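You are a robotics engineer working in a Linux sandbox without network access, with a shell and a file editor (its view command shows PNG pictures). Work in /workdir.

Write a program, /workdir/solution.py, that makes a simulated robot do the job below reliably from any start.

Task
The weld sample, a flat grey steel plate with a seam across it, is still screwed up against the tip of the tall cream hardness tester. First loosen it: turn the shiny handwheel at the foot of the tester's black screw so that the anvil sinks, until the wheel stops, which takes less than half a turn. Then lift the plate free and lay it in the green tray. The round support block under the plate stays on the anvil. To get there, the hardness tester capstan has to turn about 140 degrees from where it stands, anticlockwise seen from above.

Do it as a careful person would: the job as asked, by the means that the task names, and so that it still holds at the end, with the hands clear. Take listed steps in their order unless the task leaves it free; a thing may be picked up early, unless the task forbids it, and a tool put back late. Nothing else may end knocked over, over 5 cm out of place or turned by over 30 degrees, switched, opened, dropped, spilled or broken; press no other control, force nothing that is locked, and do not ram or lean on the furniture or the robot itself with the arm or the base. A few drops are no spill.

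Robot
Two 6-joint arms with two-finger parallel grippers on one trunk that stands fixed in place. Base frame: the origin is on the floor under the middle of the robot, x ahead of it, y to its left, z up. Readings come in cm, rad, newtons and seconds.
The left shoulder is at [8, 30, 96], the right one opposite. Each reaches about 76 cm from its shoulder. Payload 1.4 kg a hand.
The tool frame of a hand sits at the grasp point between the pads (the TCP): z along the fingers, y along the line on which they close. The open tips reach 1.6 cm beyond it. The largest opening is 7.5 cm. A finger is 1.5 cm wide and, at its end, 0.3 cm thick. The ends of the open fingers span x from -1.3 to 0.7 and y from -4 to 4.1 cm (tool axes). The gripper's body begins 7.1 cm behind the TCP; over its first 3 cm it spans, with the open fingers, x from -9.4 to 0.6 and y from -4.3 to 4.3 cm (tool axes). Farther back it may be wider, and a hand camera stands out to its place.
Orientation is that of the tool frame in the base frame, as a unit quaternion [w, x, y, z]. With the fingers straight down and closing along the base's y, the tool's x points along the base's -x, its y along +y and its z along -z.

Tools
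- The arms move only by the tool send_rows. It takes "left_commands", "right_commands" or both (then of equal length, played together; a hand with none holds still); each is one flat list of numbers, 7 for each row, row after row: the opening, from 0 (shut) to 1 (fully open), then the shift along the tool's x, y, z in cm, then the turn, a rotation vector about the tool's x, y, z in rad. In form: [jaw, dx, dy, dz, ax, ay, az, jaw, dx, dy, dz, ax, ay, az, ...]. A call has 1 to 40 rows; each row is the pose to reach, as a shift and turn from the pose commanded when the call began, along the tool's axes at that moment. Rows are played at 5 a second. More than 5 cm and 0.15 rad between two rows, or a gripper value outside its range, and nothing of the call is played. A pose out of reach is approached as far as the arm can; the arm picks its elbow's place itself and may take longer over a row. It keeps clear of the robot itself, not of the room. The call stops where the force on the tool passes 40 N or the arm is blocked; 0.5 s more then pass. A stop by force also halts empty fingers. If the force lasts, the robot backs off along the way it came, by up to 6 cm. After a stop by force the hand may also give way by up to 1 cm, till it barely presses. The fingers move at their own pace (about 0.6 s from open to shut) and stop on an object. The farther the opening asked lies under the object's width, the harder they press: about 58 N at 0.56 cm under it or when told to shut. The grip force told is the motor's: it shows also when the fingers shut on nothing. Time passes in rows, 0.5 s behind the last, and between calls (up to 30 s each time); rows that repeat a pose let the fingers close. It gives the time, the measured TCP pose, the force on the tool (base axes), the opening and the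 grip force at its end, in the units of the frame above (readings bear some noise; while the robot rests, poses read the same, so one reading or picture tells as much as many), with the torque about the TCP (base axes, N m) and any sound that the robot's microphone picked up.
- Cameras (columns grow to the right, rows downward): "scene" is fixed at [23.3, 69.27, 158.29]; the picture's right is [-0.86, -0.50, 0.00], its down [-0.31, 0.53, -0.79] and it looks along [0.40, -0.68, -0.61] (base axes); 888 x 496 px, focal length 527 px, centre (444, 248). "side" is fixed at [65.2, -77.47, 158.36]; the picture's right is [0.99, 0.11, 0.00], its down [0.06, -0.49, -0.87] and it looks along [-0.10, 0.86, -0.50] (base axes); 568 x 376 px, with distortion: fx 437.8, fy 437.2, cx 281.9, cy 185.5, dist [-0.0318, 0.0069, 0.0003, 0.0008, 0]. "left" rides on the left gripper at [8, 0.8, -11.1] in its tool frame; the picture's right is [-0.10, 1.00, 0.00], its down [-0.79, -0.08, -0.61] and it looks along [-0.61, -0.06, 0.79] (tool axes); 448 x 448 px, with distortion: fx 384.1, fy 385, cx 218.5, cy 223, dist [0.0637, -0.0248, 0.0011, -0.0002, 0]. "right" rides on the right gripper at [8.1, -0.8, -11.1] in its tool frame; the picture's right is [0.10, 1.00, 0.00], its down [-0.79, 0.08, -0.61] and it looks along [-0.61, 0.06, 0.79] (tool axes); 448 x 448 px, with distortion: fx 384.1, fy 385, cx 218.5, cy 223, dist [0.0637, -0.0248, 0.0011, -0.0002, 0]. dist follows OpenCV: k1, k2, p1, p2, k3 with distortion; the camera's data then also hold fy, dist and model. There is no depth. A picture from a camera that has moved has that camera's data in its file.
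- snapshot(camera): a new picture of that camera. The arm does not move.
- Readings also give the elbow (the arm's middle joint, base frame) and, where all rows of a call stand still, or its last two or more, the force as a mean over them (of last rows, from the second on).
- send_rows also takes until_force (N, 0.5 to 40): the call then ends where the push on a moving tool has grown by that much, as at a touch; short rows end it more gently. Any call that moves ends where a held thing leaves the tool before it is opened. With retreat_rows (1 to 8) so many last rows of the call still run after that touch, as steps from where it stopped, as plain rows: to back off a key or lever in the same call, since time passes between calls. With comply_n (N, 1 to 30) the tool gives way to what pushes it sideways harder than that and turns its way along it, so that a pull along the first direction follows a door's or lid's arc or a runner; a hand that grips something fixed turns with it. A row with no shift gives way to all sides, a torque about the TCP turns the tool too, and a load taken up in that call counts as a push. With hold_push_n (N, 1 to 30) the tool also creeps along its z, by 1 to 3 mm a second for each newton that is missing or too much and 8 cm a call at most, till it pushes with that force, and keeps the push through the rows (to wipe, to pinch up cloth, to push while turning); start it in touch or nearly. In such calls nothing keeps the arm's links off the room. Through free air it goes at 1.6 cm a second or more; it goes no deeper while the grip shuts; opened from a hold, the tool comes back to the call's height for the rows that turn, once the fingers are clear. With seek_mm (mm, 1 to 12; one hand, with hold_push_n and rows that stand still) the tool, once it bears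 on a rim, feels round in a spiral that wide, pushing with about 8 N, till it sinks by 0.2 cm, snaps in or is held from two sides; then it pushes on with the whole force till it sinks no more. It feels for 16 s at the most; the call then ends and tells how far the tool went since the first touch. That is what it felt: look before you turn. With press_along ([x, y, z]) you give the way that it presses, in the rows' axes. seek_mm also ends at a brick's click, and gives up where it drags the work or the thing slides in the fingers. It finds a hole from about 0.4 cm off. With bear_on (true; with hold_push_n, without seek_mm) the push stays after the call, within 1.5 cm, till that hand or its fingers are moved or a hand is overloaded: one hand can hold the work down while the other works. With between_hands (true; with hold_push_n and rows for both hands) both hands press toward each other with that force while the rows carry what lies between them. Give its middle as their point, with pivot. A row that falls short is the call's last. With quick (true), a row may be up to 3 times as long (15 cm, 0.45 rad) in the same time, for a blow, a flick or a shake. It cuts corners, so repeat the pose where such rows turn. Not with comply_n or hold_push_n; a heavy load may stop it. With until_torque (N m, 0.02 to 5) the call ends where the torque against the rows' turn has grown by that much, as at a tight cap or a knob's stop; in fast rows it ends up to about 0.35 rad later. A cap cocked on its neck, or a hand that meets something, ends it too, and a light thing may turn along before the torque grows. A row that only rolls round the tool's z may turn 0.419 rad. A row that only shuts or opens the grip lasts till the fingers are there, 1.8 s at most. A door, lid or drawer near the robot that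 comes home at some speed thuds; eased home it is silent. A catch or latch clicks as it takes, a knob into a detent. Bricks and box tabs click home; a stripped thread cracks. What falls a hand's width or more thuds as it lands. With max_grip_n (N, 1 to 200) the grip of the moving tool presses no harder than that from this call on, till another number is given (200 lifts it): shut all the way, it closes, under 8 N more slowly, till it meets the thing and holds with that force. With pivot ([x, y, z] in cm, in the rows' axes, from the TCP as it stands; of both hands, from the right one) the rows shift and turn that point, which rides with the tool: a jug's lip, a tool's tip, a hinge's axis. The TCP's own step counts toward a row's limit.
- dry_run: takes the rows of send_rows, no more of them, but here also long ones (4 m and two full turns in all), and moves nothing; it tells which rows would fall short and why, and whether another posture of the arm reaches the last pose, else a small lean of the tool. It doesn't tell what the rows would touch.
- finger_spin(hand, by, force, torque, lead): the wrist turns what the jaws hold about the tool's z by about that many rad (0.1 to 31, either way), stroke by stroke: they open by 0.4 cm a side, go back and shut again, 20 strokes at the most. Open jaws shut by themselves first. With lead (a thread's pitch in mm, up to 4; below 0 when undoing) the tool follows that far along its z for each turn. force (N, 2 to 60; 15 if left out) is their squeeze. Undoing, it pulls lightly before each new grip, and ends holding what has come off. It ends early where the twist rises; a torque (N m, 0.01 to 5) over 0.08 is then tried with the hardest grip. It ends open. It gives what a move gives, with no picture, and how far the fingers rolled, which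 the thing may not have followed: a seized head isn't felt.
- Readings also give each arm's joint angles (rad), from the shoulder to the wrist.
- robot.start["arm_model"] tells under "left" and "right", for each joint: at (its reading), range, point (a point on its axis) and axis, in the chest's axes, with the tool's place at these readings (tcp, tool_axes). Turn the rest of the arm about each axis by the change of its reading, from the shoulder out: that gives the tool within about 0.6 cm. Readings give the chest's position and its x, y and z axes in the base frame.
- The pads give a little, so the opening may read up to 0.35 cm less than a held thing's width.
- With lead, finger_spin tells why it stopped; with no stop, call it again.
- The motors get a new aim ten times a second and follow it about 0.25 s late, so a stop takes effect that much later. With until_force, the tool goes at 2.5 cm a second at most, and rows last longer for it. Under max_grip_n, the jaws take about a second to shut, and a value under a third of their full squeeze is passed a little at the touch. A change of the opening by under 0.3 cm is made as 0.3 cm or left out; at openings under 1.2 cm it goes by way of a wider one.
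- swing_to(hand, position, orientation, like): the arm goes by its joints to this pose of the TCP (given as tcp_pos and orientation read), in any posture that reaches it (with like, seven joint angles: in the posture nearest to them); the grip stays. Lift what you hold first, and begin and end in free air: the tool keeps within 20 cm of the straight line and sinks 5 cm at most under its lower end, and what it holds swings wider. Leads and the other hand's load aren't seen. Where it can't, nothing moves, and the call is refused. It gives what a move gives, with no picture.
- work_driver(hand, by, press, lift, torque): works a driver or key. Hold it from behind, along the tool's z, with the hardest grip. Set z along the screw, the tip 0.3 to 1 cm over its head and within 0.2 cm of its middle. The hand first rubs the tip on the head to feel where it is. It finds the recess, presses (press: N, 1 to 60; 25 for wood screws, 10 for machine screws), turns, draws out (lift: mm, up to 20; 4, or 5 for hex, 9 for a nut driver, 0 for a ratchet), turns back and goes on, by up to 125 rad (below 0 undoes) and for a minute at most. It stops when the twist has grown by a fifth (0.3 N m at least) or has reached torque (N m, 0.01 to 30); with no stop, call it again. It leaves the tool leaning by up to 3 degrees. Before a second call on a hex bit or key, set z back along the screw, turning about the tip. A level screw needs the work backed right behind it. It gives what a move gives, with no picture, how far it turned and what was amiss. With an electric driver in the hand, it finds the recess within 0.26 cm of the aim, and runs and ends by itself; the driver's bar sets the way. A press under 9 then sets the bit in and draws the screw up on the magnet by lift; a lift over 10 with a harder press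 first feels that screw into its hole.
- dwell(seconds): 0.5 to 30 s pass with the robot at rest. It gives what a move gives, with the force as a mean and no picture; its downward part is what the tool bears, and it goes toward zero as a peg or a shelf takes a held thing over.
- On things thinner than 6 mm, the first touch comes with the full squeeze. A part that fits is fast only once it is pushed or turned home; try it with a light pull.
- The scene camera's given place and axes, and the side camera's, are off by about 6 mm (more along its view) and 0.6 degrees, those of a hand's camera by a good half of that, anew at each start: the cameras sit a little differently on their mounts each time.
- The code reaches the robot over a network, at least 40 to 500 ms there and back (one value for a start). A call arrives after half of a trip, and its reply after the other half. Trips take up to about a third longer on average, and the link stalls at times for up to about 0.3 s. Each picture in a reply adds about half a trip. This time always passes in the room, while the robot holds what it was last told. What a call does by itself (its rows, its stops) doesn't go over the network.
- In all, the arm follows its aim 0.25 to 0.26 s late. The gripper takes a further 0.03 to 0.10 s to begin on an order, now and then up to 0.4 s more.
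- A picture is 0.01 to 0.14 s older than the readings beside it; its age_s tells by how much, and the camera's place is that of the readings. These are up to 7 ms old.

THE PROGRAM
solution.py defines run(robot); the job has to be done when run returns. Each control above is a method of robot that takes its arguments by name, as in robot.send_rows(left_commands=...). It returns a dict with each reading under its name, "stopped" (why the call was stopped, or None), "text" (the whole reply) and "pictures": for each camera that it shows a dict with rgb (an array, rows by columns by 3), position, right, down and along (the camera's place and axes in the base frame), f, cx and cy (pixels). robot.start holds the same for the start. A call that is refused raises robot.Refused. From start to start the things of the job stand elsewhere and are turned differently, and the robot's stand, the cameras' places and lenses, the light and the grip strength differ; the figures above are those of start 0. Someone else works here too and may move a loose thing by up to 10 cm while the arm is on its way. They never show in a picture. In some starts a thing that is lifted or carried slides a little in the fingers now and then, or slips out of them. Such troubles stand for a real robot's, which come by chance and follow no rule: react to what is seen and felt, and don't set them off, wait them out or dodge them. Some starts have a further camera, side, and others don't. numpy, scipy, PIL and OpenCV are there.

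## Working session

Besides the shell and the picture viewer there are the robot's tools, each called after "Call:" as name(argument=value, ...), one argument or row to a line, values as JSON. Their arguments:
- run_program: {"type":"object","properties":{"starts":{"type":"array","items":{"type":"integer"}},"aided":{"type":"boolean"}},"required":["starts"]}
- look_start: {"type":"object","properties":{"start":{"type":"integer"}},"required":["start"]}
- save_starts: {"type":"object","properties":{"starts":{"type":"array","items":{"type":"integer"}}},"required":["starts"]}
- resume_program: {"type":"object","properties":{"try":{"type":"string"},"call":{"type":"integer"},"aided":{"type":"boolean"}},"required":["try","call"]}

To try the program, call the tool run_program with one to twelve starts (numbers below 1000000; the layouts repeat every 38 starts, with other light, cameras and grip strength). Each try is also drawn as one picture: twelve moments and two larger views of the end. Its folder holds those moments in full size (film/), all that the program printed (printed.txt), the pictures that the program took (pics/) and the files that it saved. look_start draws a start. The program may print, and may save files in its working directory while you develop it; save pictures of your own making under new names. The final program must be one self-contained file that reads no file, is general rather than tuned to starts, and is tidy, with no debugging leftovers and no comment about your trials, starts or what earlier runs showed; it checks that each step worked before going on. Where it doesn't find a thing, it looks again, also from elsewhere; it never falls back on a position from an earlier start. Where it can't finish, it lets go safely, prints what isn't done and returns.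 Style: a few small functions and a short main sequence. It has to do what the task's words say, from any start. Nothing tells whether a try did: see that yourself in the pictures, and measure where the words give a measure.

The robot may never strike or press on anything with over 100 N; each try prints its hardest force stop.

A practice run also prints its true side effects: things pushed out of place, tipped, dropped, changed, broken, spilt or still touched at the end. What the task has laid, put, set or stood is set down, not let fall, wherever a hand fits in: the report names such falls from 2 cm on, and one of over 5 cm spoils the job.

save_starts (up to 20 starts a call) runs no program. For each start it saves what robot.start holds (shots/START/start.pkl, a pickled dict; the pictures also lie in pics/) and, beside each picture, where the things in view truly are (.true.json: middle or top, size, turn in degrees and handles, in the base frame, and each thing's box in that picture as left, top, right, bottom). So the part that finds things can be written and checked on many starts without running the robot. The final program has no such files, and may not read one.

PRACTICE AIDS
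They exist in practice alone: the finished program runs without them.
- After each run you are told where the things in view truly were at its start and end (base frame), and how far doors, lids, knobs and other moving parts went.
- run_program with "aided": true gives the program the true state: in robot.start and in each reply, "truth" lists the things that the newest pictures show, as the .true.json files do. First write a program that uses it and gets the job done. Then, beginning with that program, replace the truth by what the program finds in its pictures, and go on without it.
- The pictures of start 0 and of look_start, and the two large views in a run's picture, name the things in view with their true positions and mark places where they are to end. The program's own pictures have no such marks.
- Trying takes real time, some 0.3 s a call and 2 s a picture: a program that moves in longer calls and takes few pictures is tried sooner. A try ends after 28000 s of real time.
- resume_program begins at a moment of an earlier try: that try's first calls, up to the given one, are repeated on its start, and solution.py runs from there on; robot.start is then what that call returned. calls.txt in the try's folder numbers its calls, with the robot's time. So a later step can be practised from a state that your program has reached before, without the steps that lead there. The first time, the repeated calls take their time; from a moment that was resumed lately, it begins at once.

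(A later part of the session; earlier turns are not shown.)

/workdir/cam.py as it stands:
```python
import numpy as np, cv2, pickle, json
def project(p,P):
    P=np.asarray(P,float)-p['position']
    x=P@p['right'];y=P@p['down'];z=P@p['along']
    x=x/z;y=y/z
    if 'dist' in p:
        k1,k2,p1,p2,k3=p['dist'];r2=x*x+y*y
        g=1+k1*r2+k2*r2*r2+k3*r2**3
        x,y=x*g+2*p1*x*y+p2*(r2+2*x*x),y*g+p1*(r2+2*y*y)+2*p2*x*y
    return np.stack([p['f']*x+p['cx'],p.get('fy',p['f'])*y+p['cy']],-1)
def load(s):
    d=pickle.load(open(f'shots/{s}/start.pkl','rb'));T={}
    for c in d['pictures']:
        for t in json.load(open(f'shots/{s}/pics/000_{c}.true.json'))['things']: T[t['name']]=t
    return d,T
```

```bash
cd /workdir && cat dbg.py && cat off.py && cat show.sh
```

```text
import pickle
np.set_printoptions(precision=1,suppress=True,linewidth=200)
LOG=[]
def ypr(R):
    e=Rotation.from_matrix(R[:3,:3]).as_euler('ZYZ',degrees=True);e[1]-=90;return e.round()
def draw(view,shape,T,k=1):
    im=view.rgb[...,::-1].copy();im[view.free==0]=im[view.free==0]//2+[40,0,0]
    im=cv2.resize(im,None,fx=k,fy=k,interpolation=cv2.INTER_CUBIC)
    P,uv,n=shape.outline(view,T)
    for q in uv[view.sees(uv)]: cv2.circle(im,tuple(np.round(q*k+(k-1)/2).astype(int)),1,(0,0,255),-1)
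    return im
def truth(r,name):
    for t in r.get('truth',[]):
        if t['name']==name: return t
def tell(r):
    o=[]
    for t in r.get('truth',[]):
        if t['name']=='weld sample': o+=['plate',t['centre'],t['yaw'],t['tilt']]
        if t['name']=='hardness tester capstan': o+=['peg',round(270-t['now'],1)]
        if t['name']=='tested tray': o+=['tray',t['centre'][:2],t['yaw']]
    if o: print('    truth',*o)
class Spy:
    def __init__(s,robot): s.robot=robot;s.start=robot.start;s.Refused=robot.Refused;s.last=robot.start;s.n=0
    def send_rows(s,**k): s.n+=1;s.last=s.robot.send_rows(**k);s.rows=max(len(v) for n,v in k.items() if n.endswith('commands'))//7;return s.last
    def snapshot(s,**k): s.n+=1;s.shot=s.robot.snapshot(**k);return s.shot
def snap(robot,cam='scene'):
    r=robot.snapshot(camera=cam);tell(r);return r
_follow,_grip,_view,_fit,_correct=Arm.follow,Arm.grip,Arm.view,fit,Arm.correct
def d_follow(s,poses,*a,**k):
    ok=_follow(s,poses,*a,**k);r=s.robot.last;st=r['stopped'];g=gap(s.read,s.aim)
    snd=[l[:60] for l in r['text'].split('\n') if not l.startswith(('left','right','chest','clock','truth','stop'))]
    if s.holds_plate():
        dq=s.inverse(s.aim,s.joints)[0]-s.inverse(s.read,s.joints)[0];u=s.sag(s.joints,1);snd+=['load %.1f'%(dq@u/(u@u))]
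    if len(poses)>14 and s.opening>7 and abs(ypr(s.T)[2]+35)<10: print('sweep end',end='');snap(s.robot)
    if len(poses)==1 and not st and not snd: return ok
    print(f"#{s.robot.n} {s.side[0]}{s.robot.rows}",s.T[:3,3],ypr(s.T),'e',gap(poses[-1],s.T)[:3],'lag %.1f'%norm(g[:3]),'F',np.array(r[s.side+'_ft_force']).round(),'w',s.width,'sl %.2f'%(s.joints[2]-.24),(st or '').replace('stopped in row','STOP').replace(' hand)',')')[:72],*snd)
    return ok
def d_grip(s,w,**k):
    if s.opening==0: snap(s.robot)
    _grip(s,w,**k);r=s.robot.last;print(f"#{s.robot.n} grip",w,s.width,r[s.side+'_gripper_force'],(r['stopped'] or '')[:80])
def d_view(s):
    v=_view(s);v.reply=s.robot.shot;v.n=s.robot.n;return v
def d_fit(view,shape,guesses,*a,**k):
    T,f=_fit(view,shape,guesses,*a,**k);m=shift(*shape.middle);g=gap(guesses[0]@m,T@m);n=getattr(view,'n',0)
    print(f'#{n} fit %.2f'%f,g[:3],np.degrees(g[3:]))
    cv2.imwrite(f'fit{n:03d}.png',draw(view,shape,T))
    if hasattr(view,'reply'):
        LOG.append(dict(n=n,reply=view.reply,cam=view.T,free=np.packbits(view.free),guesses=guesses,T=T,share=f,parts=len(shape.parts)));pickle.dump(LOG,open('log.pkl','wb'))
    return T,f
Arm.follow,Arm.grip,Arm.view,fit=d_follow,d_grip,d_view,d_fit

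_peg,_find,_plan,_edge,_run=peg_angle,find,plan,bench_edge,run
def peg_angle(view,T):
    a,c=_peg(view,T);print('peg',a,'%.2f'%c,end=' ');tell(view.reply);return a,c
def find(robot,arms,name,*a):
    T,v=_find(robot,arms,name,*a);print('FOUND',name,T[:3,3],ypr(T@tool((0,0,0),0,0))[0]);tell(robot.shot);return T,v
def plan(*a):
    r=_plan(*a);print('PLAN',r[0].side,r[1],r[2][:2,3],round(heading(r[2][:,0])));return r
def bench_edge(*a):
    r=_edge(*a);print('edge',np.array(r));return r
_match=match_tray
def match_tray(view,tray):
    T,o=_match(view,tray);print('#%d match %.2f'%(view.n,o),(inv(tray)@T)[:2,3],round(heading((inv(tray)@T)[:,0]),1),end='');tell(view.reply)
    im=draw(view,TRAY,T);im[green(view)>0,1]+=25;cv2.imwrite(f'fit{view.n:03d}.png',im)
    LOG.append(dict(n=view.n,reply=view.reply,cam=view.T,free=np.packbits(view.free),guesses=[tray],T=T,share=o,parts=2));pickle.dump(LOG,open('log.pkl','wb'))
    return T,o
_sight=sight_tray
def sight_tray(robot,arm,held,tray):
    A=arm.T;r=_sight(robot,arm,held,tray);g=gap(A,arm.T);print('sight',r[1],g[:3],np.degrees(g[3:]))
    v=View(robot.shot['pictures'][arm.side]) if arm.side in robot.shot['pictures'] else None
    if v: v.T=arm.T@arm.mount;cv2.imwrite(f'sight{robot.n:03d}.png',draw(v,TRAY,r[0]))
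    return r
def run(robot):
    robot=Spy(robot)
    try: _run(robot)
    finally: snap(robot)
    print(' '*3000)
import os,json,glob
for f in ['a_geom.py','b_vision.py','c_arm.py','d_find.py','e_steps.py','dbg.py']:
    if os.path.exists(f): exec(open(f).read())
fit=_fit
from cam import load
from mont import mont
class Rb: pass
rb=Rb();rb.start=load(11)[0]
L=Arm(rb,'left');Rr=Arm(rb,'right')
def picfile(f):
    d=json.load(open(f[:-4]+'.json'));d['rgb']=cv2.imread(f)[...,::-1];return d
class Fake:
    def __init__(s,start): s.start=start;s.n=0
    def snapshot(s,**k): s.shot=s.r;return s.r
def replay(run,n,width=5.97):
    e=[e for e in pickle.load(open(f'runs/{run}/log.pkl','rb')) if e['n']==n][0]
    side=list(e['reply']['pictures'])[0]
    rb=Fake(load(int(run.split('start')[1])%38)[0]);rb.r=e['reply'];a=Arm(rb,side);a.width=width
    a.view();a.error=gap(a.read@a.WRIST,e['cam']@inv(a.mount)@a.WRIST)
    return a,a.view(),e
#!/bin/bash
sed -e 's/stopped in row/STOP/' -e 's/([a-z]* hand): //' -e 's/(the readings.*//' -e 's/plate \[7[27].0, [0-9]*.0, 11[89].[0-9]\] -\?180.0 0//' -e 's/peg 270.0 pl/pl/' -e 's/  */ /g' -e 's/\[ /[/g' -e 's/\. / /g' -e 's/\.\]/]/g' runs/$1/printed.txt | cut -c1-${2:-150}
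```

```bash
cd /workdir && sed -n 1,90p e_steps_v1.py && cat t18.py && ls runs
```

```text
# ---------------------------------------------------------------- the handwheel

def align(arm, shape, T, enough=0.42):
    """Measure the arm's error on a thing that lies at T. Returns the picture, or None if the thing does not show."""
    view = arm.view()
    seen, share = fit(view, shape, [T])
    if share > enough:
        arm.correct(seen, T)
        view.T = arm.T @ arm.mount
        return view


def read_wheel(left, tester, sink, sides):
    """Angle of the wheel's peg, from the first of the sides (yaws) from which it stands out."""
    for yaw in sides:
        left.go(left.first_easy([tester @ flat(0, 0, 0, yaw) @ tool((-24, 0, 113 - k), 0, 37 - 2.4 * k) for k in range(7)]))
        view = align(left, tester_shape(sink), tester)
        angle, contrast = peg_angle(view, tester) if view else (None, 0)
        if contrast > 0.55:
            return angle
    raise Unfinished('the handwheel and its peg were not found')


def sweep_peg(left, tester, angle):
    """Wipe the peg across the front of the screw with the pad of the open left finger.

    The hand is rolled so that its camera clears the tester's foot.
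    """
    def pad_at(side):
        return tester @ flat(0, 0, 0, -25) @ tool((-5.1, side, 103.2), 0, 0, -35) @ shift(-0.6, -FULL_OPENING / 2)

    first = pad_at(peg_at(angle + 25)[1] + 2.6)
    left.go(shift(z=2) @ first @ shift(z=-9))
    align(left, tester_shape(0, angle), tester)
    left.settle(first, step=1.5, tolerance=0.5)
    left.go(pad_at(-7.5), step=0.5)
    left.go(shift(y=1.5) @ left.T, shift(y=1.5, z=2) @ left.T @ shift(z=-8))


def push_peg(left, tester, angle, stop):
    """Push the peg round to the wheel's stop with the notch between the fingertips."""
    straight = heading(at(inv(tester), left.shoulder) * -1)

    def behind(angle):
        return tester @ tool(peg_at(angle, 103.6), straight + 0.2 * (angle - stop), 2, -35) @ shift(0.3, 0, -2.4)

    left.go(shift(z=4) @ behind(angle) @ shift(z=-9))
    align(left, tester_shape(SINK, angle), tester)
    left.grip(1.3)
    left.go(behind(angle) @ shift(z=-4))
    left.settle(behind(angle) @ shift(z=-2), tolerance=0.4)
    if not left.go(*map(behind, np.linspace(angle, stop - 5, 12)), step=0.8):
        left.follow([shift(x) @ behind(stop) for x in np.arange(0, 2.1, 0.4)], until_force=20)
    left.follow([left.T])
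    left.grip(2.6)
    left.go(left.T @ shift(z=-6), shift(-3, 0, 3) @ left.T @ shift(z=-6))
    left.grip(FULL_OPENING)


def loosen(left, tester):
    start = angle = read_wheel(left, tester, 0, (-8, 12, -35))
    for _ in range(6):
        pushed = angle > 180
        if pushed:
            push_peg(left, tester, min(angle, start + TURN - 10), start + TURN)
        else:
            sweep_peg(left, tester, angle)
        angle = read_wheel(left, tester, SINK, (-33, -8, 12))
        if pushed and angle > start + TURN - 8:
            return
    raise Unfinished(f'the handwheel turned only {angle - start} degrees and is not at its stop')


# ---------------------------------------------------------------- the plate

def from_above(pitch):
    """The hand in the frame of the plate that it takes from above."""
    return tool((0, 0, 0.9), 0, pitch) @ shift(0.3, 0, -1.5)


def strain(arm, T):
    """Cost of a pose: the degrees by which the hand has to lean, and much more where that does not help."""
    easy = arm.eased(T)
    return np.degrees(norm(gap(T, easy)[3:])) + 200 * max(0, -arm.margin(easy))


def plan_laying(arm, pitch, tray):
    """Cost and turn of the easiest way to lay the plate in the tray."""
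exec(open('off.py').read())
def evidence(view, tester, angles):
    def silhouette(part):
        return view.silhouette(at(tester, part.edges(np.array([99, 0, 0]))[:, :3])) > 0
    light, found = np.log(view.rgb.astype(np.float32).mean(-1) + 10), []
    clear = (view.free > 0) & ~silhouette(Cylinder(1.95, 101, 112))
    for angle in angles:
        def part(radius, bottom, top):
            return silhouette(Cylinder(radius, bottom, top, peg_at(angle)[:2]))
        end = part(0.6, 103.3, 105)
        beside, above = part(0.95, 103.3, 105) & ~part(0.7, 101, 106.5), part(0.65, 105, 105.6) & ~part(0.7, 101, 105.15)
        if all((clear & region).any() for region in (end, beside, above)):
            dark = light[clear & end].mean()
            found.append(((light[clear & beside].mean() + light[clear & above].mean()) / 2 - dark, (clear & end).sum() / end.sum()))
        else:
            found.append((0, 0))
    return np.array(found).T
A=np.arange(110,285)
for run in sorted(glob.glob('runs/01[2-7]_*/log.pkl')):
    out=[]
    for e in pickle.load(open(run,'rb')):
        if e['parts']!=7 or 'left' not in e['reply']['pictures'] or e['share']<0.42: continue
        H=inv(e['guesses'][0])@e['cam']
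        if not(H[2,3]>105 and H[2,2]>-0.3 and H[2,2]<0.35 and norm(H[:2,3])>33): continue
        v=View(e['reply']['pictures']['left']);v.T=e['cam'];v.free=np.unpackbits(e['free']).reshape(448,448)
        t=truth(e['reply'],'hardness tester capstan')
        if not t: continue
        c,w=evidence(v,e['T'],A);s=c*w;k=s.argmax();far=np.abs(A-A[k])>15
        out.append('%d:%d>%d %.2f(%.2f)'%(heading(-H[:2,3]),270-t['now'],A[k],s[k],s[far].max()))
    print(run[5:-8],' | '.join(out))
002_start11
003_start11
004_start11
005_start11
006_start11
007_start11
008_start11
009_start11
010_start11
011_start11
012_start1
012_start12
013_start0
013_start13
013_start4
014_start0
014_start43
014_start48
014_start51
015_start43
016_start43
017_start39
017_start48
017_start50
017_start51
018_start50
```

View /workdir/start0/pics/000_scene.png

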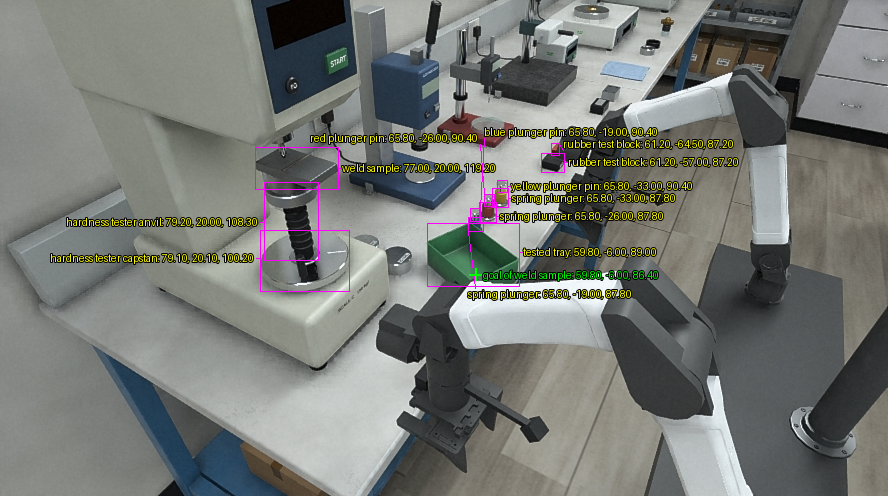

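View /workdir/start0/pics/000_side.png

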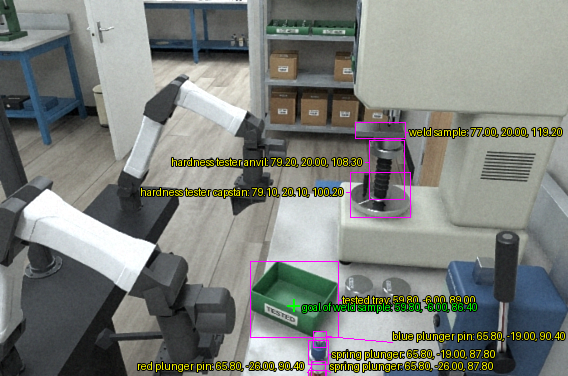

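```bash
cd /workdir; for r in 017_start39 017_start50 017_start51; do echo "== $r"; ./show.sh $r 140 | head -42; done
```

```text
== 017_start39
FOUND tester [74.3 7.8 0 ] 3.0
 truth peg 129.6 tray [56.9, -39.2] 179.0
edge [0.5 1 27.4]
#2 r7 [33.6 -36.1 102.8] [-20 84 -20] e [0 -0.2 0.3] lag 0.3 F [-1 2 -3] w 7.5 sl 1.24 
#3 l7 [33.7 36.4 102.6] [22 84 21] e [-0 0.1 0.1] lag 0.5 F [-5 -2 -4] w 7.5 sl 1.25 
#4 l13 [50.4 10.6 113 ] [-7 37 -0] e [-0 -0.2 0 ] lag 0.4 F [-1 1 -0] w 7.5 sl 0.88 
#5 fit 0.54 [1.5 -2.5 0.2] [-2.1 1.1 -0.5]
peg 130 0.80 truth peg 129.6 tray [56.9, -39.2] 179.0
#6 l10 [61.1 16.1 106.9] [-24 -2 -35] e [-0.1 0.2 -0.6] lag 0.5 F [-2 -0 2] w 7.5 sl 1.57 
#7 fit 0.50 [-0.9 -0.9 -0.2] [-1.1 -1.1 -0.9]
#8 l7 [69.4 12.2 106 ] [-24 -3 -35] e [0 -0.1 0 ] lag 0.5 F [-6 2 0] w 7.5 sl 1.12 
#9 l33 [70.4 5.2 104.8] [15 2 -25] e [-1.9 6.1 -1.2] lag 0.0 F [3 -2 1] w 7.5 sl 0.54 STOP 33 (left): the force on the tool passed its limit
#10 l13 [60.8 3.5 107.4] [12 1 -28] e [0.1 -0.4 0.3] lag 0.5 F [7 -5 -0] w 7.5 sl 1.17 
#11 l12 [54.6 21 112.6] [-35 34 -1] e [0.7 0.4 -0.4] lag 0.5 F [-9 1 -6] w 7.5 sl 0.86 
#12 fit 0.49 [0.3 1 -0.8] [1.9 1.8 2.3]
peg 190 0.75 truth peg 189.9 tray [56.9, -39.2] 179.0
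#13 l11 [59.3 8.8 107.5] [-17 -5 -37] e [0.1 -0.3 0 ] lag 1.1 F [-1 1 2] w 7.5 sl 1.61 
#14 fit 0.53 [-1.1 -0.3 0.6] [-1.4 -0.9 -1.3]
#15 l6 [68.2 6.5 106.9] [-17 -6 -37] e [0.3 -0.4 1 ] lag 1.6 F [-10 4 -1] w 7.5 sl 1.17 
sweep end truth peg 243.0 tray [56.9, -39.2] 179.0
#18 l20 [72.9 0.5 107.4] [-1 -5 -36] e [0.5 1.4 1.5] lag 2.7 F [-16 12 -1] w 7.5 sl 0.40 
#19 l12 [62.8 1.4 108.9] [-3 -7 -38] e [-0.1 -0.4 0.4] lag 0.4 F [7 -4 1] w 7.5 sl 1.25 
#20 l12 [54.4 21 112.7] [-35 34 -1] e [0.5 0.5 -0.3] lag 0.4 F [-9 -1 -8] w 7.5 sl 0.86 
#21 fit 0.54 [1.4 0.6 -0.9] [1.4 1.4 2.8]
peg 210 0.87 truth peg 243.3 tray [56.9, -39.2] 179.0
#22 l11 [59.4 7.3 107.5] [-14 -5 -37] e [-0.1 -0.4 0 ] lag 0.3 F [-5 3 0] w 7.5 sl 1.56 
#23 fit 0.45 [-0.8 -0.1 0.7] [-1.9 -1 -3.5]
#24 l6 [68.5 5.5 107 ] [-14 -6 -37] e [0.3 -0.4 1 ] lag 1.6 F [-12 4 -1] w 7.5 sl 1.11 
sweep end truth peg 254.7 tray [56.9, -39.2] 179.0
#27 l18 [72.7 0 107.6] [-1 -5 -36] e [0.4 0.9 1.6] lag 2.5 F [-16 12 -2] w 7.5 sl 0.36 
#28 l12 [62.5 1.1 109 ] [-3 -7 -38] e [-0.2 -0.3 0.3] lag 0.2 F [6 -4 -0] w 7.5 sl 1.26 
#29 l12 [54.4 20.9 112.5] [-35 34 -1] e [0.5 0.3 -0.5] lag 0.4 F [-1 -1 -2] w 7.5 sl 0.85 
#30 fit 0.52 [1.5 0.6 -1.3] [2 1 3.6]
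peg 252 0.83 truth peg 254.9 tray [56.9, -39.2] 179.0
#31 l11 [59.5 7.4 107.2] [-14 -5 -37] e [-0 -0.3 -0.2] lag 0.1 F [-1 1 -0] w 7.5 sl 1.56 
#32 fit 0.48 [-0.9 -0.1 0.7] [-2.1 -0.4 -3.6]
#33 l6 [68.4 5.5 107 ] [-14 -6 -37] e [0.1 -0.4 1.1] lag 1.6 F [-8 2 -1] w 7.5 sl 1.12 
sweep end truth peg 270.0 tray [56.9, -39.2] 179.0
#37 l18 [71.9 -0 107.6] [1 -3 -34] e [-0.4 0.8 1.6] lag 2.4 F [-20 10 -0] w 7.5 sl 0.36 
#38 l13 [61.8 0.7 109.2] [-1 -5 -36] e [-0.2 -0.2 0.2] lag 0.2 F [11 -7 1] w 7.5 sl 1.23 
#39 l12 [54.5 21.1 112.6] [-35 34 -1] e [0.6 0.5 -0.4] lag 0.5 F [-11 0 -8] w 7.5 sl 0.82 
#40 fit 0.53 [2 0.7 -1.4] [2 0.1 2.1]
== 017_start50
FOUND tester [79 21.1 -0 ] -0.0
 truth peg 129.6 tray [61.9, -14.8] 179.0
edge [0.7 0 28 ]
#2 r7 [33.9 -36.4 102.8] [-22 86 -22] e [0 -0.1 0.3] lag 0.4 F [-3 1 -3] w 7.49 sl 1.19 
#3 l7 [33.3 36.1 103.1] [23 85 24] e [-0 0.2 0.1] lag 0.6 F [-3 -2 -5] w 7.49 sl 1.24 
#4 l11 [55.2 24.2 113 ] [-8 37 -0] e [0 -0.2 -0 ] lag 0.4 F [-9 2 -7] w 7.49 sl 0.87 
#5 fit 0.52 [2.7 -1.7 -2.7] [2.1 4.1 -0.8]
peg 131 0.83 truth peg 129.6 tray [61.9, -14.8] 179.0
#6 l9 [66 29.5 107.4] [-25 -3 -35] e [0 0.1 -0 ] lag 0.3 F [-6 -1 1] w 7.49 sl 1.13 
#7 fit 0.50 [-0.7 1.3 1.2] [-1.4 -2.6 -0.1]
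#8 l6 [74.1 25.2 106.4] [-25 -3 -35] e [-0 -0.3 0.4] lag 0.9 F [-15 -1 -1] w 7.49 sl 0.53 
sweep end truth peg 176.6 
#11 l30 [74.8 19 104.9] [5 2 -31] e [-1.4 5.8 -1 ] lag 0.0 F [-4 0 0] w 7.49 sl 0.61 STOP 26 (left): the force on the tool passed its limit 
#12 l13 [64.8 19 107 ] [4 1 -32] e [-0 -0.2 -0.2] lag 0.6 F [8 -2 -1] w 7.49 sl 1.34 
#13 l11 [59.2 34.4 108.9] [-34 26 0] e [0.4 0.2 -0.1] lag 0.3 F [-8 -3 -4] w 7.49 sl 0.70 
#14 fit 0.37 [-0.1 -2 0.2] [-1 1 -1.6]
#15 l5 [55.4 24.3 113 ] [-9 35 -0] e [0.2 -0.1 -0 ] lag 0.3 F [4 0 2] w 7.49 sl 0.69 
#16 fit 0.50 [-0.6 -0.7 -1 ] [1 3.3 -0.7]
peg 295 0.59 truth peg 176.6 tray [61.9, -14.8] 179.0
FOUND tray [61.6 -14 86 ] -2.0
 truth peg 176.6 tray [61.9, -14.8] 179.0
PLAN right 50 [56.2 3.1] 0
#18 l8 [63.9 20.9 118.5] [-1 -12 -0] e [-0.1 -0.1 -0.4] lag 0.5 F [-2 1 2] w 7.49 sl 1.15 
#19 fit 0.53 [-0.9 0.9 1.3] [0.5 -2.7 1.6]
#20 l2 [68.3 21.4 118.6] [-1 -12 -0] e [-0.1 0.4 -0.3] lag 0.5 F [-10 2 -3] w 7.49 sl 0.96 
#21 fit 0.52 [-0.3 0.4 -0.3] [-0 0.7 0.3]
#23 l6 [73.9 21.3 119.7] [-1 -14 -0] e [-0.1 0.3 0.8] lag 1.3 F [-3 0 1] w 7.49 sl 0.35 
#25 grip 0 5.94 60.1 
#27 l2 [55.5 2.5 86.7] [-1 -5 -1] e [0.1 -0.6 0.3] lag 0.5 F [-4 3 4] w 5.91 sl 1.57 load -0.9
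 truth peg 176.7 plate [58.7, 1.6, 86.9] 179.0 1 tray [61.9, -14.8] 179.0
#29 grip 7.5 7.49 0.0 
#30 l8 [48.1 3 100.4] [-1 -5 -1] e [-0.3 -0.1 -0 ] lag 0.2 F [3 -3 -2] w 7.49 sl 1.86 
#31 l15 [33.8 36.4 102.3] [10 79 11] e [0.4 0.5 -0.6] lag 0.8 F [-4 -1 -4] w 7.49 sl 1.20 
#32 r17 [48.2 2.9 102.1] [1 48 3] e [0 0.3 -0.5] lag 0.3 F [-8 -10 -5] w 7.49 sl 0.57 
#33 r4 [51.5 2.4 93.9] [-2 51 -1] e [0.1 -0.2 -0.9] lag 0.2 F [-9 -8 -3] w 7.49 sl 0.66 
#36 fit 0.85 [1.2 -0.2 0.4] [-1.3 -2.4 0.1]
#37 r3 [55.6 2.3 90 ] [-1 50 -0] e [0.3 -0.2 -0.2] lag 0.2 F [-10 -9 -1] w 7.49 sl 0.50 
#38 fit 0.85 [0.1 -0.1 0 ] [-0.2 -0.1 -0.2]
#43 r7 [57.5 2.8 88.4] [-0 49 1] e [0.3 0.4 1.2] lag 1.5 F [2 3 2] w 7.49 sl 0.36 
#44 grip 0 5.97 59.5 
#45 r23 [53.9 -13.8 98.1] [-3 44 -0] e [0.8 -0.2 -0.1] lag 6.2 F [7 4 -5] w 5.97 sl 1.26 load 7.5
#46 match 0.94 [0.3 0 ] 8.1 truth peg 176.7 plate [54.8, -13.9, 96.6] 177.0 4 tray [61.9, -14.8] 179.0
== 017_start51
FOUND tester [78.7 24.2 -0 ] -1.0
 truth peg 129.6 tray [61.9, -20.6] 179.0
edge [0.6 -1 27.8]
#2 r7 [34.1 -36.2 102.9] [-9 84 -9] e [0.1 -0.3 0.1] lag 0.5 F [-0 1 -3] w 7.5 sl 1.23 
#3 l7 [33.8 36.1 103.4] [21 84 21] e [-0.1 0.1 0.3] lag 0.3 F [-2 -0 -2] w 7.5 sl 1.22 
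#4 l10 [55.1 27.6 113.1] [-9 37 -0] e [0.1 -0.3 0.1] lag 0.4 F [4 1 4] w 7.5 sl 0.89 
#5 fit 0.58 [0.6 0.5 1.9] [-2.1 -2.6 0.1]
peg 131 0.91 truth peg 129.6 tray [61.9, -20.6] 179.0
#6 l10 [65.8 32.8 107.4] [-26 -3 -35] e [-0 0.2 -0.1] lag 0.3 F [-6 -2 -0] w 7.5 sl 1.33 
#7 fit 0.48 [-0.8 -0.3 -1 ] [3 0.6 0 ]
#8 l6 [73.8 28.6 106.1] [-26 -3 -35] e [-0.1 -0.1 0.1] lag 0.7 F [-8 -1 -1] w 7.5 sl 0.95 
sweep end truth peg 249.5 
#10 l37 [79.1 16.7 105.9] [-2 -2 -34] e [0.2 1.5 -0 ] lag 1.3 F [-17 3 -2] w 7.5 sl 0.69 
#11 l13 [69.1 18.1 107 ] [-2 -2 -34] e [-0 -0.1 -0.5] lag 0.9 F [8 -0 -0] w 7.5 sl 1.40 
#12 l11 [58.8 37.7 109.9] [-34 30 0] e [-0 0.2 -0.1] lag 0.2 F [-6 -4 -4] w 7.5 sl 0.69 
#13 fit 0.46 [1 -0.6 0.8] [-1.1 0.4 0.8]
peg 207 1.01 truth peg 249.5 tray [61.9, -20.6] 179.0
#14 l10 [63.7 24.4 107.1] [-14 -3 -35] e [-0.2 -0 -0.3] lag 0.8 F [-2 0 1] w 7.5 sl 1.62 
#15 fit 0.45 [-0.1 -0.1 -0.4] [0 1.1 -2.6]
#16 l6 [72.5 22.1 106 ] [-14 -3 -35] e [-0.1 -0.2 0.1] lag 0.7 F [-9 1 -1] w 7.5 sl 1.14 
sweep end truth peg 265.7 
#18 l22 [79 16.5 106.2] [-2 -3 -34] e [0 1.3 0.3] lag 1.3 F [-12 2 1] w 7.5 sl 0.58 
#19 l13 [69.1 17.9 107.2] [-2 -2 -34] e [0.1 -0.2 -0.4] lag 0.9 F [8 -1 0] w 7.5 sl 1.34 
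#20 l11 [58.8 37.7 109 ] [-34 27 0] e [-0 0.1 0 ] lag 0.3 F [-8 -5 -5] w 7.5 sl 0.69 
#21 fit 0.50 [0.4 0.5 0.3] [-0.9 -1.7 1 ]
peg 269 0.97 truth peg 265.7 tray [61.9, -20.6] 179.0
FOUND tray [61.1 -21.1 86 ] -1.0
 truth peg 265.7 tray [61.9, -20.6] 179.0
PLAN right 60 [55.6 -3.5] -1
#23 l10 [63.7 24.3 118.5] [-1 -11 -0] e [0 -0.1 -0.4] lag 0.6 F [-2 1 -0] w 7.5 sl 1.48 
#24 fit 0.67 [0.2 -1 0.1] [-0.1 1 -0.3]
#25 l2 [68.2 24.2 119 ] [-1 -12 -0] e [0 -0.1 0.1] lag 0.6 F [-9 2 -4] w 7.5 sl 1.20 
#26 fit 0.60 [0.4 0.2 0.2] [0.2 -1.4 -0 ]
#31 l8 [75.6 24.4 119 ] [-1 -12 0] e [-0.1 0.2 0.1] lag 0.7 F [-12 2 -3] w 7.5 sl 0.65 
#32 grip 0 5.96 54.2 
#34 l2 [54.9 -4 87.8] [-1 -3 -2] e [0.1 -0.6 1.4] lag 1.5 F [-0 0 5] w 5.8 sl 1.55 load -1.3
 truth peg 265.7 plate [56.1, -3.2, 86.8] 179.0 0 tray [61.9, -20.6] 179.0
#36 grip 7.5 7.5 0.1 
#37 l7 [47.6 -3.5 100.2] [-1 -1 0] e [-0.2 -0.1 -0.2] lag 0.4 F [5 -5 -2] w 7.5 sl 1.78 
#38 l17 [33.8 36.2 103 ] [29 87 29] e [-0 0.2 -0.1] lag 0.2 F [-5 -2 -4] w 7.5 sl 1.15 
#39 r15 [47.6 -3.8 104.5] [2 58 3] e [-0.1 0.1 0.3] lag 0.6 F [4 3 4] w 7.5 sl 0.47 
#40 r4 [50.4 -4.1 95.6] [-1 60 0] e [0.1 -0.2 -0.3] lag 0.7 F [3 2 3] w 7.5 sl 0.73 
```

```bash
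cd /workdir && for r in 014_start51 013_start0; do echo "== $r"; ./show.sh $r 140 | head -52; done
```

```text
== 014_start51
FOUND tester [78.7 24.2 -0 ] -1.0
 truth peg 129.6 tray [61.9, -20.6] 179.0
edge [0.6 -1 27.8]
#2 r7 [34.1 -36.2 102.9] [-11 84 -11] e [0.1 -0.3 0.1] lag 0.6 F [-2 1 -4] w 7.5 sl 1.22 
#3 l7 [33.8 36.1 103.5] [18 84 19] e [0 0.2 0.4] lag 0.3 F [2 0 1] w 7.5 sl 1.21 
#4 l10 [55.1 27.6 113 ] [-9 37 -0] e [0.1 -0.3 0 ] lag 0.4 F [2 -0 1] w 7.5 sl 0.90 
#5 fit 0.57 [0.5 0.3 1.9] [-2.1 -2.7 -0.6]
peg 130 0.89 truth peg 129.6 tray [61.9, -20.6] 179.0
#6 l10 [67 32.4 107.8] [-26 0 -35] e [0 0.1 -0 ] lag 0.3 F [-9 -4 0] w 7.5 sl 1.23 
#7 fit 0.50 [-0.4 -0.2 -0.6] [2.4 0.7 0.7]
#8 l6 [75.1 28.3 106 ] [-26 -0 -35] e [-0 -0.1 0.2] lag 0.7 F [-8 -1 -1] w 7.5 sl 0.79 
#9 l25 [69.9 17.3 105.2] [-25 1 -34] e [0.2 0.1 -0.6] lag 1.1 F [6 0 0] w 7.5 sl 1.25 
#10 l5 [62.5 22.6 107 ] [-25 1 -34] e [-0.1 0.4 -0.4] lag 0.7 F [8 0 -0] w 7.5 sl 1.61 
#11 l9 [59 37.9 110 ] [-33 30 1] e [0.2 0.3 -0 ] lag 0.4 F [4 0 3] w 7.5 sl 0.68 
#12 fit 0.50 [-0.2 0.3 0.5] [-1.4 -0.4 -0.7]
peg 198 0.97 truth peg 202.0 tray [61.9, -20.6] 179.0
#13 l9 [62.6 26.1 107.9] [-19 2 -35] e [-0.1 0 0.2] lag 1.1 F [1 0 3] w 7.5 sl 1.61 
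#14 fit 0.48 [0.2 -1.2 -0.4] [-0 1.4 0.4]
#15 grip 1.3 1.26 0.1 
#16 l3 [67.4 24.5 103.7] [-19 1 -35] e [0 0 0.1] lag 0.4 F [-4 0 0] w 1.26 sl 1.46 
#18 l14 [75.7 18.6 103.7] [-6 2 -35] e [-0 -0.2 0.3] lag 0.7 F [-9 1 -0] w 1.26 sl 0.98 
#19 l6 [78.2 18.8 103.7] [-5 2 -35] e [-0 0.1 0.2] lag 0.8 F [-13 1 -2] w 1.26 sl 0.78 
 truth peg 202.0 
#22 grip 2.6 2.56 0.1 
#23 l5 [77.5 18.2 103.9] [-6 1 -35] e [8.4 -0.8 -3.2] lag 0.0 F [-0 -0 -0] w 2.56 sl 0.83 STOP 2 (left): the force on the tool passed its li
#24 grip 7.5 7.48 0.0 
#25 l12 [75.7 18.5 105.1] [-16 -2 -29] e [16.9 -19.1 -4.9] lag 0.0 F [-6 -0 -3] w 7.5 sl 0.94 STOP 3 (left): the force on the tool passed it
#26 fit 0.79 [1.2 0.8 1.5] [-1.2 0.2 0 ]
peg 291 0.02 truth peg 172.0 
#27 l10 [74 17.9 105.3] [-18 -3 -25] e [19 -10 -7.7] lag 0.0 F [-3 -0 1] w 7.5 sl 0.94 STOP 2 (left): the force on the tool passed its limit
#28 fit 0.62 [0.4 0.1 0 ] [0.4 0.7 0 ]
peg 268 0.01 truth peg 170.1 tray [61.9, -20.6] 179.0
#29 l9 [55.6 19.4 111.1] [12 37 1] e [0.5 -0.1 -0.9] lag 0.8 F [-9 3 -7] w 7.5 sl 0.55 
#30 fit 0.54 [0.1 -0 -1 ] [-1 -0.1 0.7]
peg 166 0.45 truth peg 170.1 tray [61.9, -20.6] 179.0
 truth peg 170.1 tray [61.9, -20.6] 179.0
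 
Traceback (most recent call last):
 File "solution.py", line 890, in run
 try: _run(robot)
 ~~~~^^^^^^^
 File "solution.py", line 812, in run
 loosen(left, tester)
 ~~~~~~^^^^^^^^^^^^^^
 File "solution.py", line 625, in loosen
 angle = read_wheel(left, tester, SINK, (-33, -8, 12))
 File "solution.py", line 578, in read_wheel
 raise Unfinished('the handwheel and its peg were not found')
== 013_start0
FOUND tester [80 19.8 0 ] -2.0
 truth peg 129.6 tray [59.8, -6.0] -23.0
edge [0.3 1 27.4]
#2 r7 [33.9 -36.6 103 ] [-20 83 -20] e [-0.1 -0.3 0.1] lag 0.5 F [-2 2 -4] w 7.5 sl 1.23 
#3 l7 [33.9 36.5 103.4] [20 84 19] e [0 0.2 0.1] lag 0.5 F [-0 0 -3] w 7.5 sl 1.21 
#4 l12 [56.5 22.7 113.2] [-7 37 -0] e [0.3 -0.1 0.2] lag 0.3 F [5 1 4] w 7.5 sl 0.79 
#5 fit 0.63 [0.6 1.4 1.5] [-2.4 -1.3 1.3]
peg 130 0.84 truth peg 129.6 tray [59.8, -6.0] -23.0
#6 l10 [68.1 27.7 107.8] [-24 -0 -35] e [0 0.1 -0 ] lag 0.3 F [0 0 2] w 7.5 sl 1.22 
#7 fit 0.53 [-1.1 -1.4 -0.2] [-0.7 0.4 -0.8]
#8 l7 [76.2 23.7 106.1] [-24 -0 -35] e [0 -0.2 0.2] lag 0.7 F [-14 1 -2] w 7.5 sl 0.75 
#9 l25 [72.4 15.5 105.5] [-18 -0 -33] e [1.3 2.9 -0.4] lag 3.7 F [11 3 -1] w 7.5 sl 1.12 
#10 l6 [64.8 19.7 107.1] [-18 -0 -33] e [-0 0.2 -0.3] lag 0.7 F [6 -0 1] w 7.5 sl 1.55 
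#11 l9 [59.6 32.8 111.1] [-32 32 0] e [-0 0.3 0.1] lag 0.3 F [-10 -4 -7] w 7.5 sl 0.67 
#12 fit 0.51 [1.1 1.4 -1.3] [2.4 0.6 1.5]
peg 200 0.89 truth peg 197.5 
#13 l9 [64.2 21.7 107.4] [-22 2 -35] e [-0.1 -0.3 -0.4] lag 0.6 F [0 0 2] w 7.5 sl 1.48 
#14 fit 0.52 [-0.7 -0.7 1.2] [-3 -1.6 -1.6]
#15 grip 1.3 1.31 0.0 
#16 l3 [68.8 20 103.7] [-22 2 -35] e [-0 -0.1 0.2] lag 0.4 F [-10 1 1] w 1.31 sl 1.34 
#17 l1 [70.7 19.1 103.6] [-22 2 -35] e [0 -0.2 0.1] lag 0.5 F [-10 0 -0] w 1.31 sl 1.22 
#18 l14 [76.5 13.9 104 ] [-11 3 -35] e [-0.7 -0.7 0.5] lag 1.3 F [-26 6 1] w 1.31 sl 0.78 
#19 l6 [76.3 14.2 103.2] [-11 8 -35] e [-3.4 -0.3 -0.3] lag 0.0 F [6 -1 1] w 1.31 sl 0.72 STOP 3 (left): the force on the tool passed its li
#20 l1 [76.4 14.2 103.6] [-11 7 -35] e [0.1 0 0.4] lag 0.5 F [-3 0 -0] w 1.31 sl 0.72 
 truth peg 270.0 tray [59.8, -6.0] -23.0
#22 grip 2.6 2.61 0.0 
#23 l5 [67.8 15 107.7] [-10 3 -35] e [0.1 -0.3 0.1] lag 0.4 F [7 -1 -1] w 2.61 sl 1.32 
#24 grip 7.5 7.49 0.0 
#25 l10 [59.5 32.6 110.7] [-31 30 1] e [-0.2 0 -0.3] lag 0.4 F [-8 -3 -5] w 7.49 sl 0.83 
#26 fit 0.56 [0.5 1.4 -1.7] [2.2 1.7 2 ]
peg 270 1.11 truth peg 270.0 
FOUND tray [60 -5.7 86 ] -24.0
 truth peg 270.0 
PLAN left 45 [57.7 27.4] 1
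#29 l10 [64.7 19.4 119 ] [2 -14 -0] e [-0.3 -0.2 0.1] lag 0.5 F [-2 2 -0] w 7.49 sl 1.38 
#30 fit 0.65 [-0.9 -1.7 1.8] [-4.3 -1.1 -2.9]
#31 l2 [69.2 19.8 119.4] [2 -15 -1] e [-0.2 0.2 0.5] lag 1.0 F [-9 2 -4] w 7.49 sl 1.16 
#32 l1 [69.3 19.6 119.3] [1 -14 -0] e [-0.2 -0.1 0.4] lag 1.1 F [-3 0 -1] w 7.49 sl 1.14 
#33 fit 0.72 [0.5 -0.1 -0.1] [0 -1.3 -0.1]
#34 l1 [69.4 19.8 120 ] [2 -15 -0] e [-0.1 0.1 1.1] lag 1.2 F [-3 -0 1] w 7.49 sl 1.15 
#35 l1 [69.4 19.6 119.6] [1 -14 -1] e [-0.1 -0.1 0.7] lag 1.0 F [2 -1 1] w 7.49 sl 1.15 
#36 l1 [69.4 19.7 119.2] [1 -13 -0] e [-0.1 0.1 0.3] lag 0.8 F [3 -2 1] w 7.49 sl 1.15 
#37 l1 [69.4 19.6 118.8] [1 -12 -0] e [-0.1 -0.1 -0.1] lag 0.7 F [-0 -0 0] w 7.49 sl 1.15 
#38 l8 [76.6 20.1 119.8] [2 -15 -1] e [-0.4 0.3 0.9] lag 1.5 F [-16 2 -5] w 7.49 sl 0.56 
#39 l1 [76.7 19.6 119.4] [1 -13 -0] e [-0.2 -0.2 0.5] lag 1.5 F [-13 3 -4] w 7.49 sl 0.54 
#40 l1 [76.8 19.9 119.3] [1 -13 -0] e [-0.2 0.1 0.4] lag 1.6 F [-11 1 -4] w 7.49 sl 0.53 
#41 l1 [76.8 19.8 119.3] [1 -13 -0] e [-0.2 -0 0.4] lag 1.8 F [4 -1 2] w 7.49 sl 0.53 
#42 grip 0 5.97 57.9 
#44 l2 [58.2 27.1 88.4] [1 4 -1] e [1.4 -0.4 2 ] lag 3.2 F [-7 0 5] w 5.97 sl 2.09 
 truth plate [58.2, 26.8, 88.3] 178.0 15 tray [59.8, -6.0] -23.0
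#46 grip 7.5 7.47 0.1 
#47 l8 [50.1 27 100 ] [2 9 -0] e [0.3 -0.5 -0.4] lag 0.9 F [0 -0 -0] w 7.47 sl 2.26 
```

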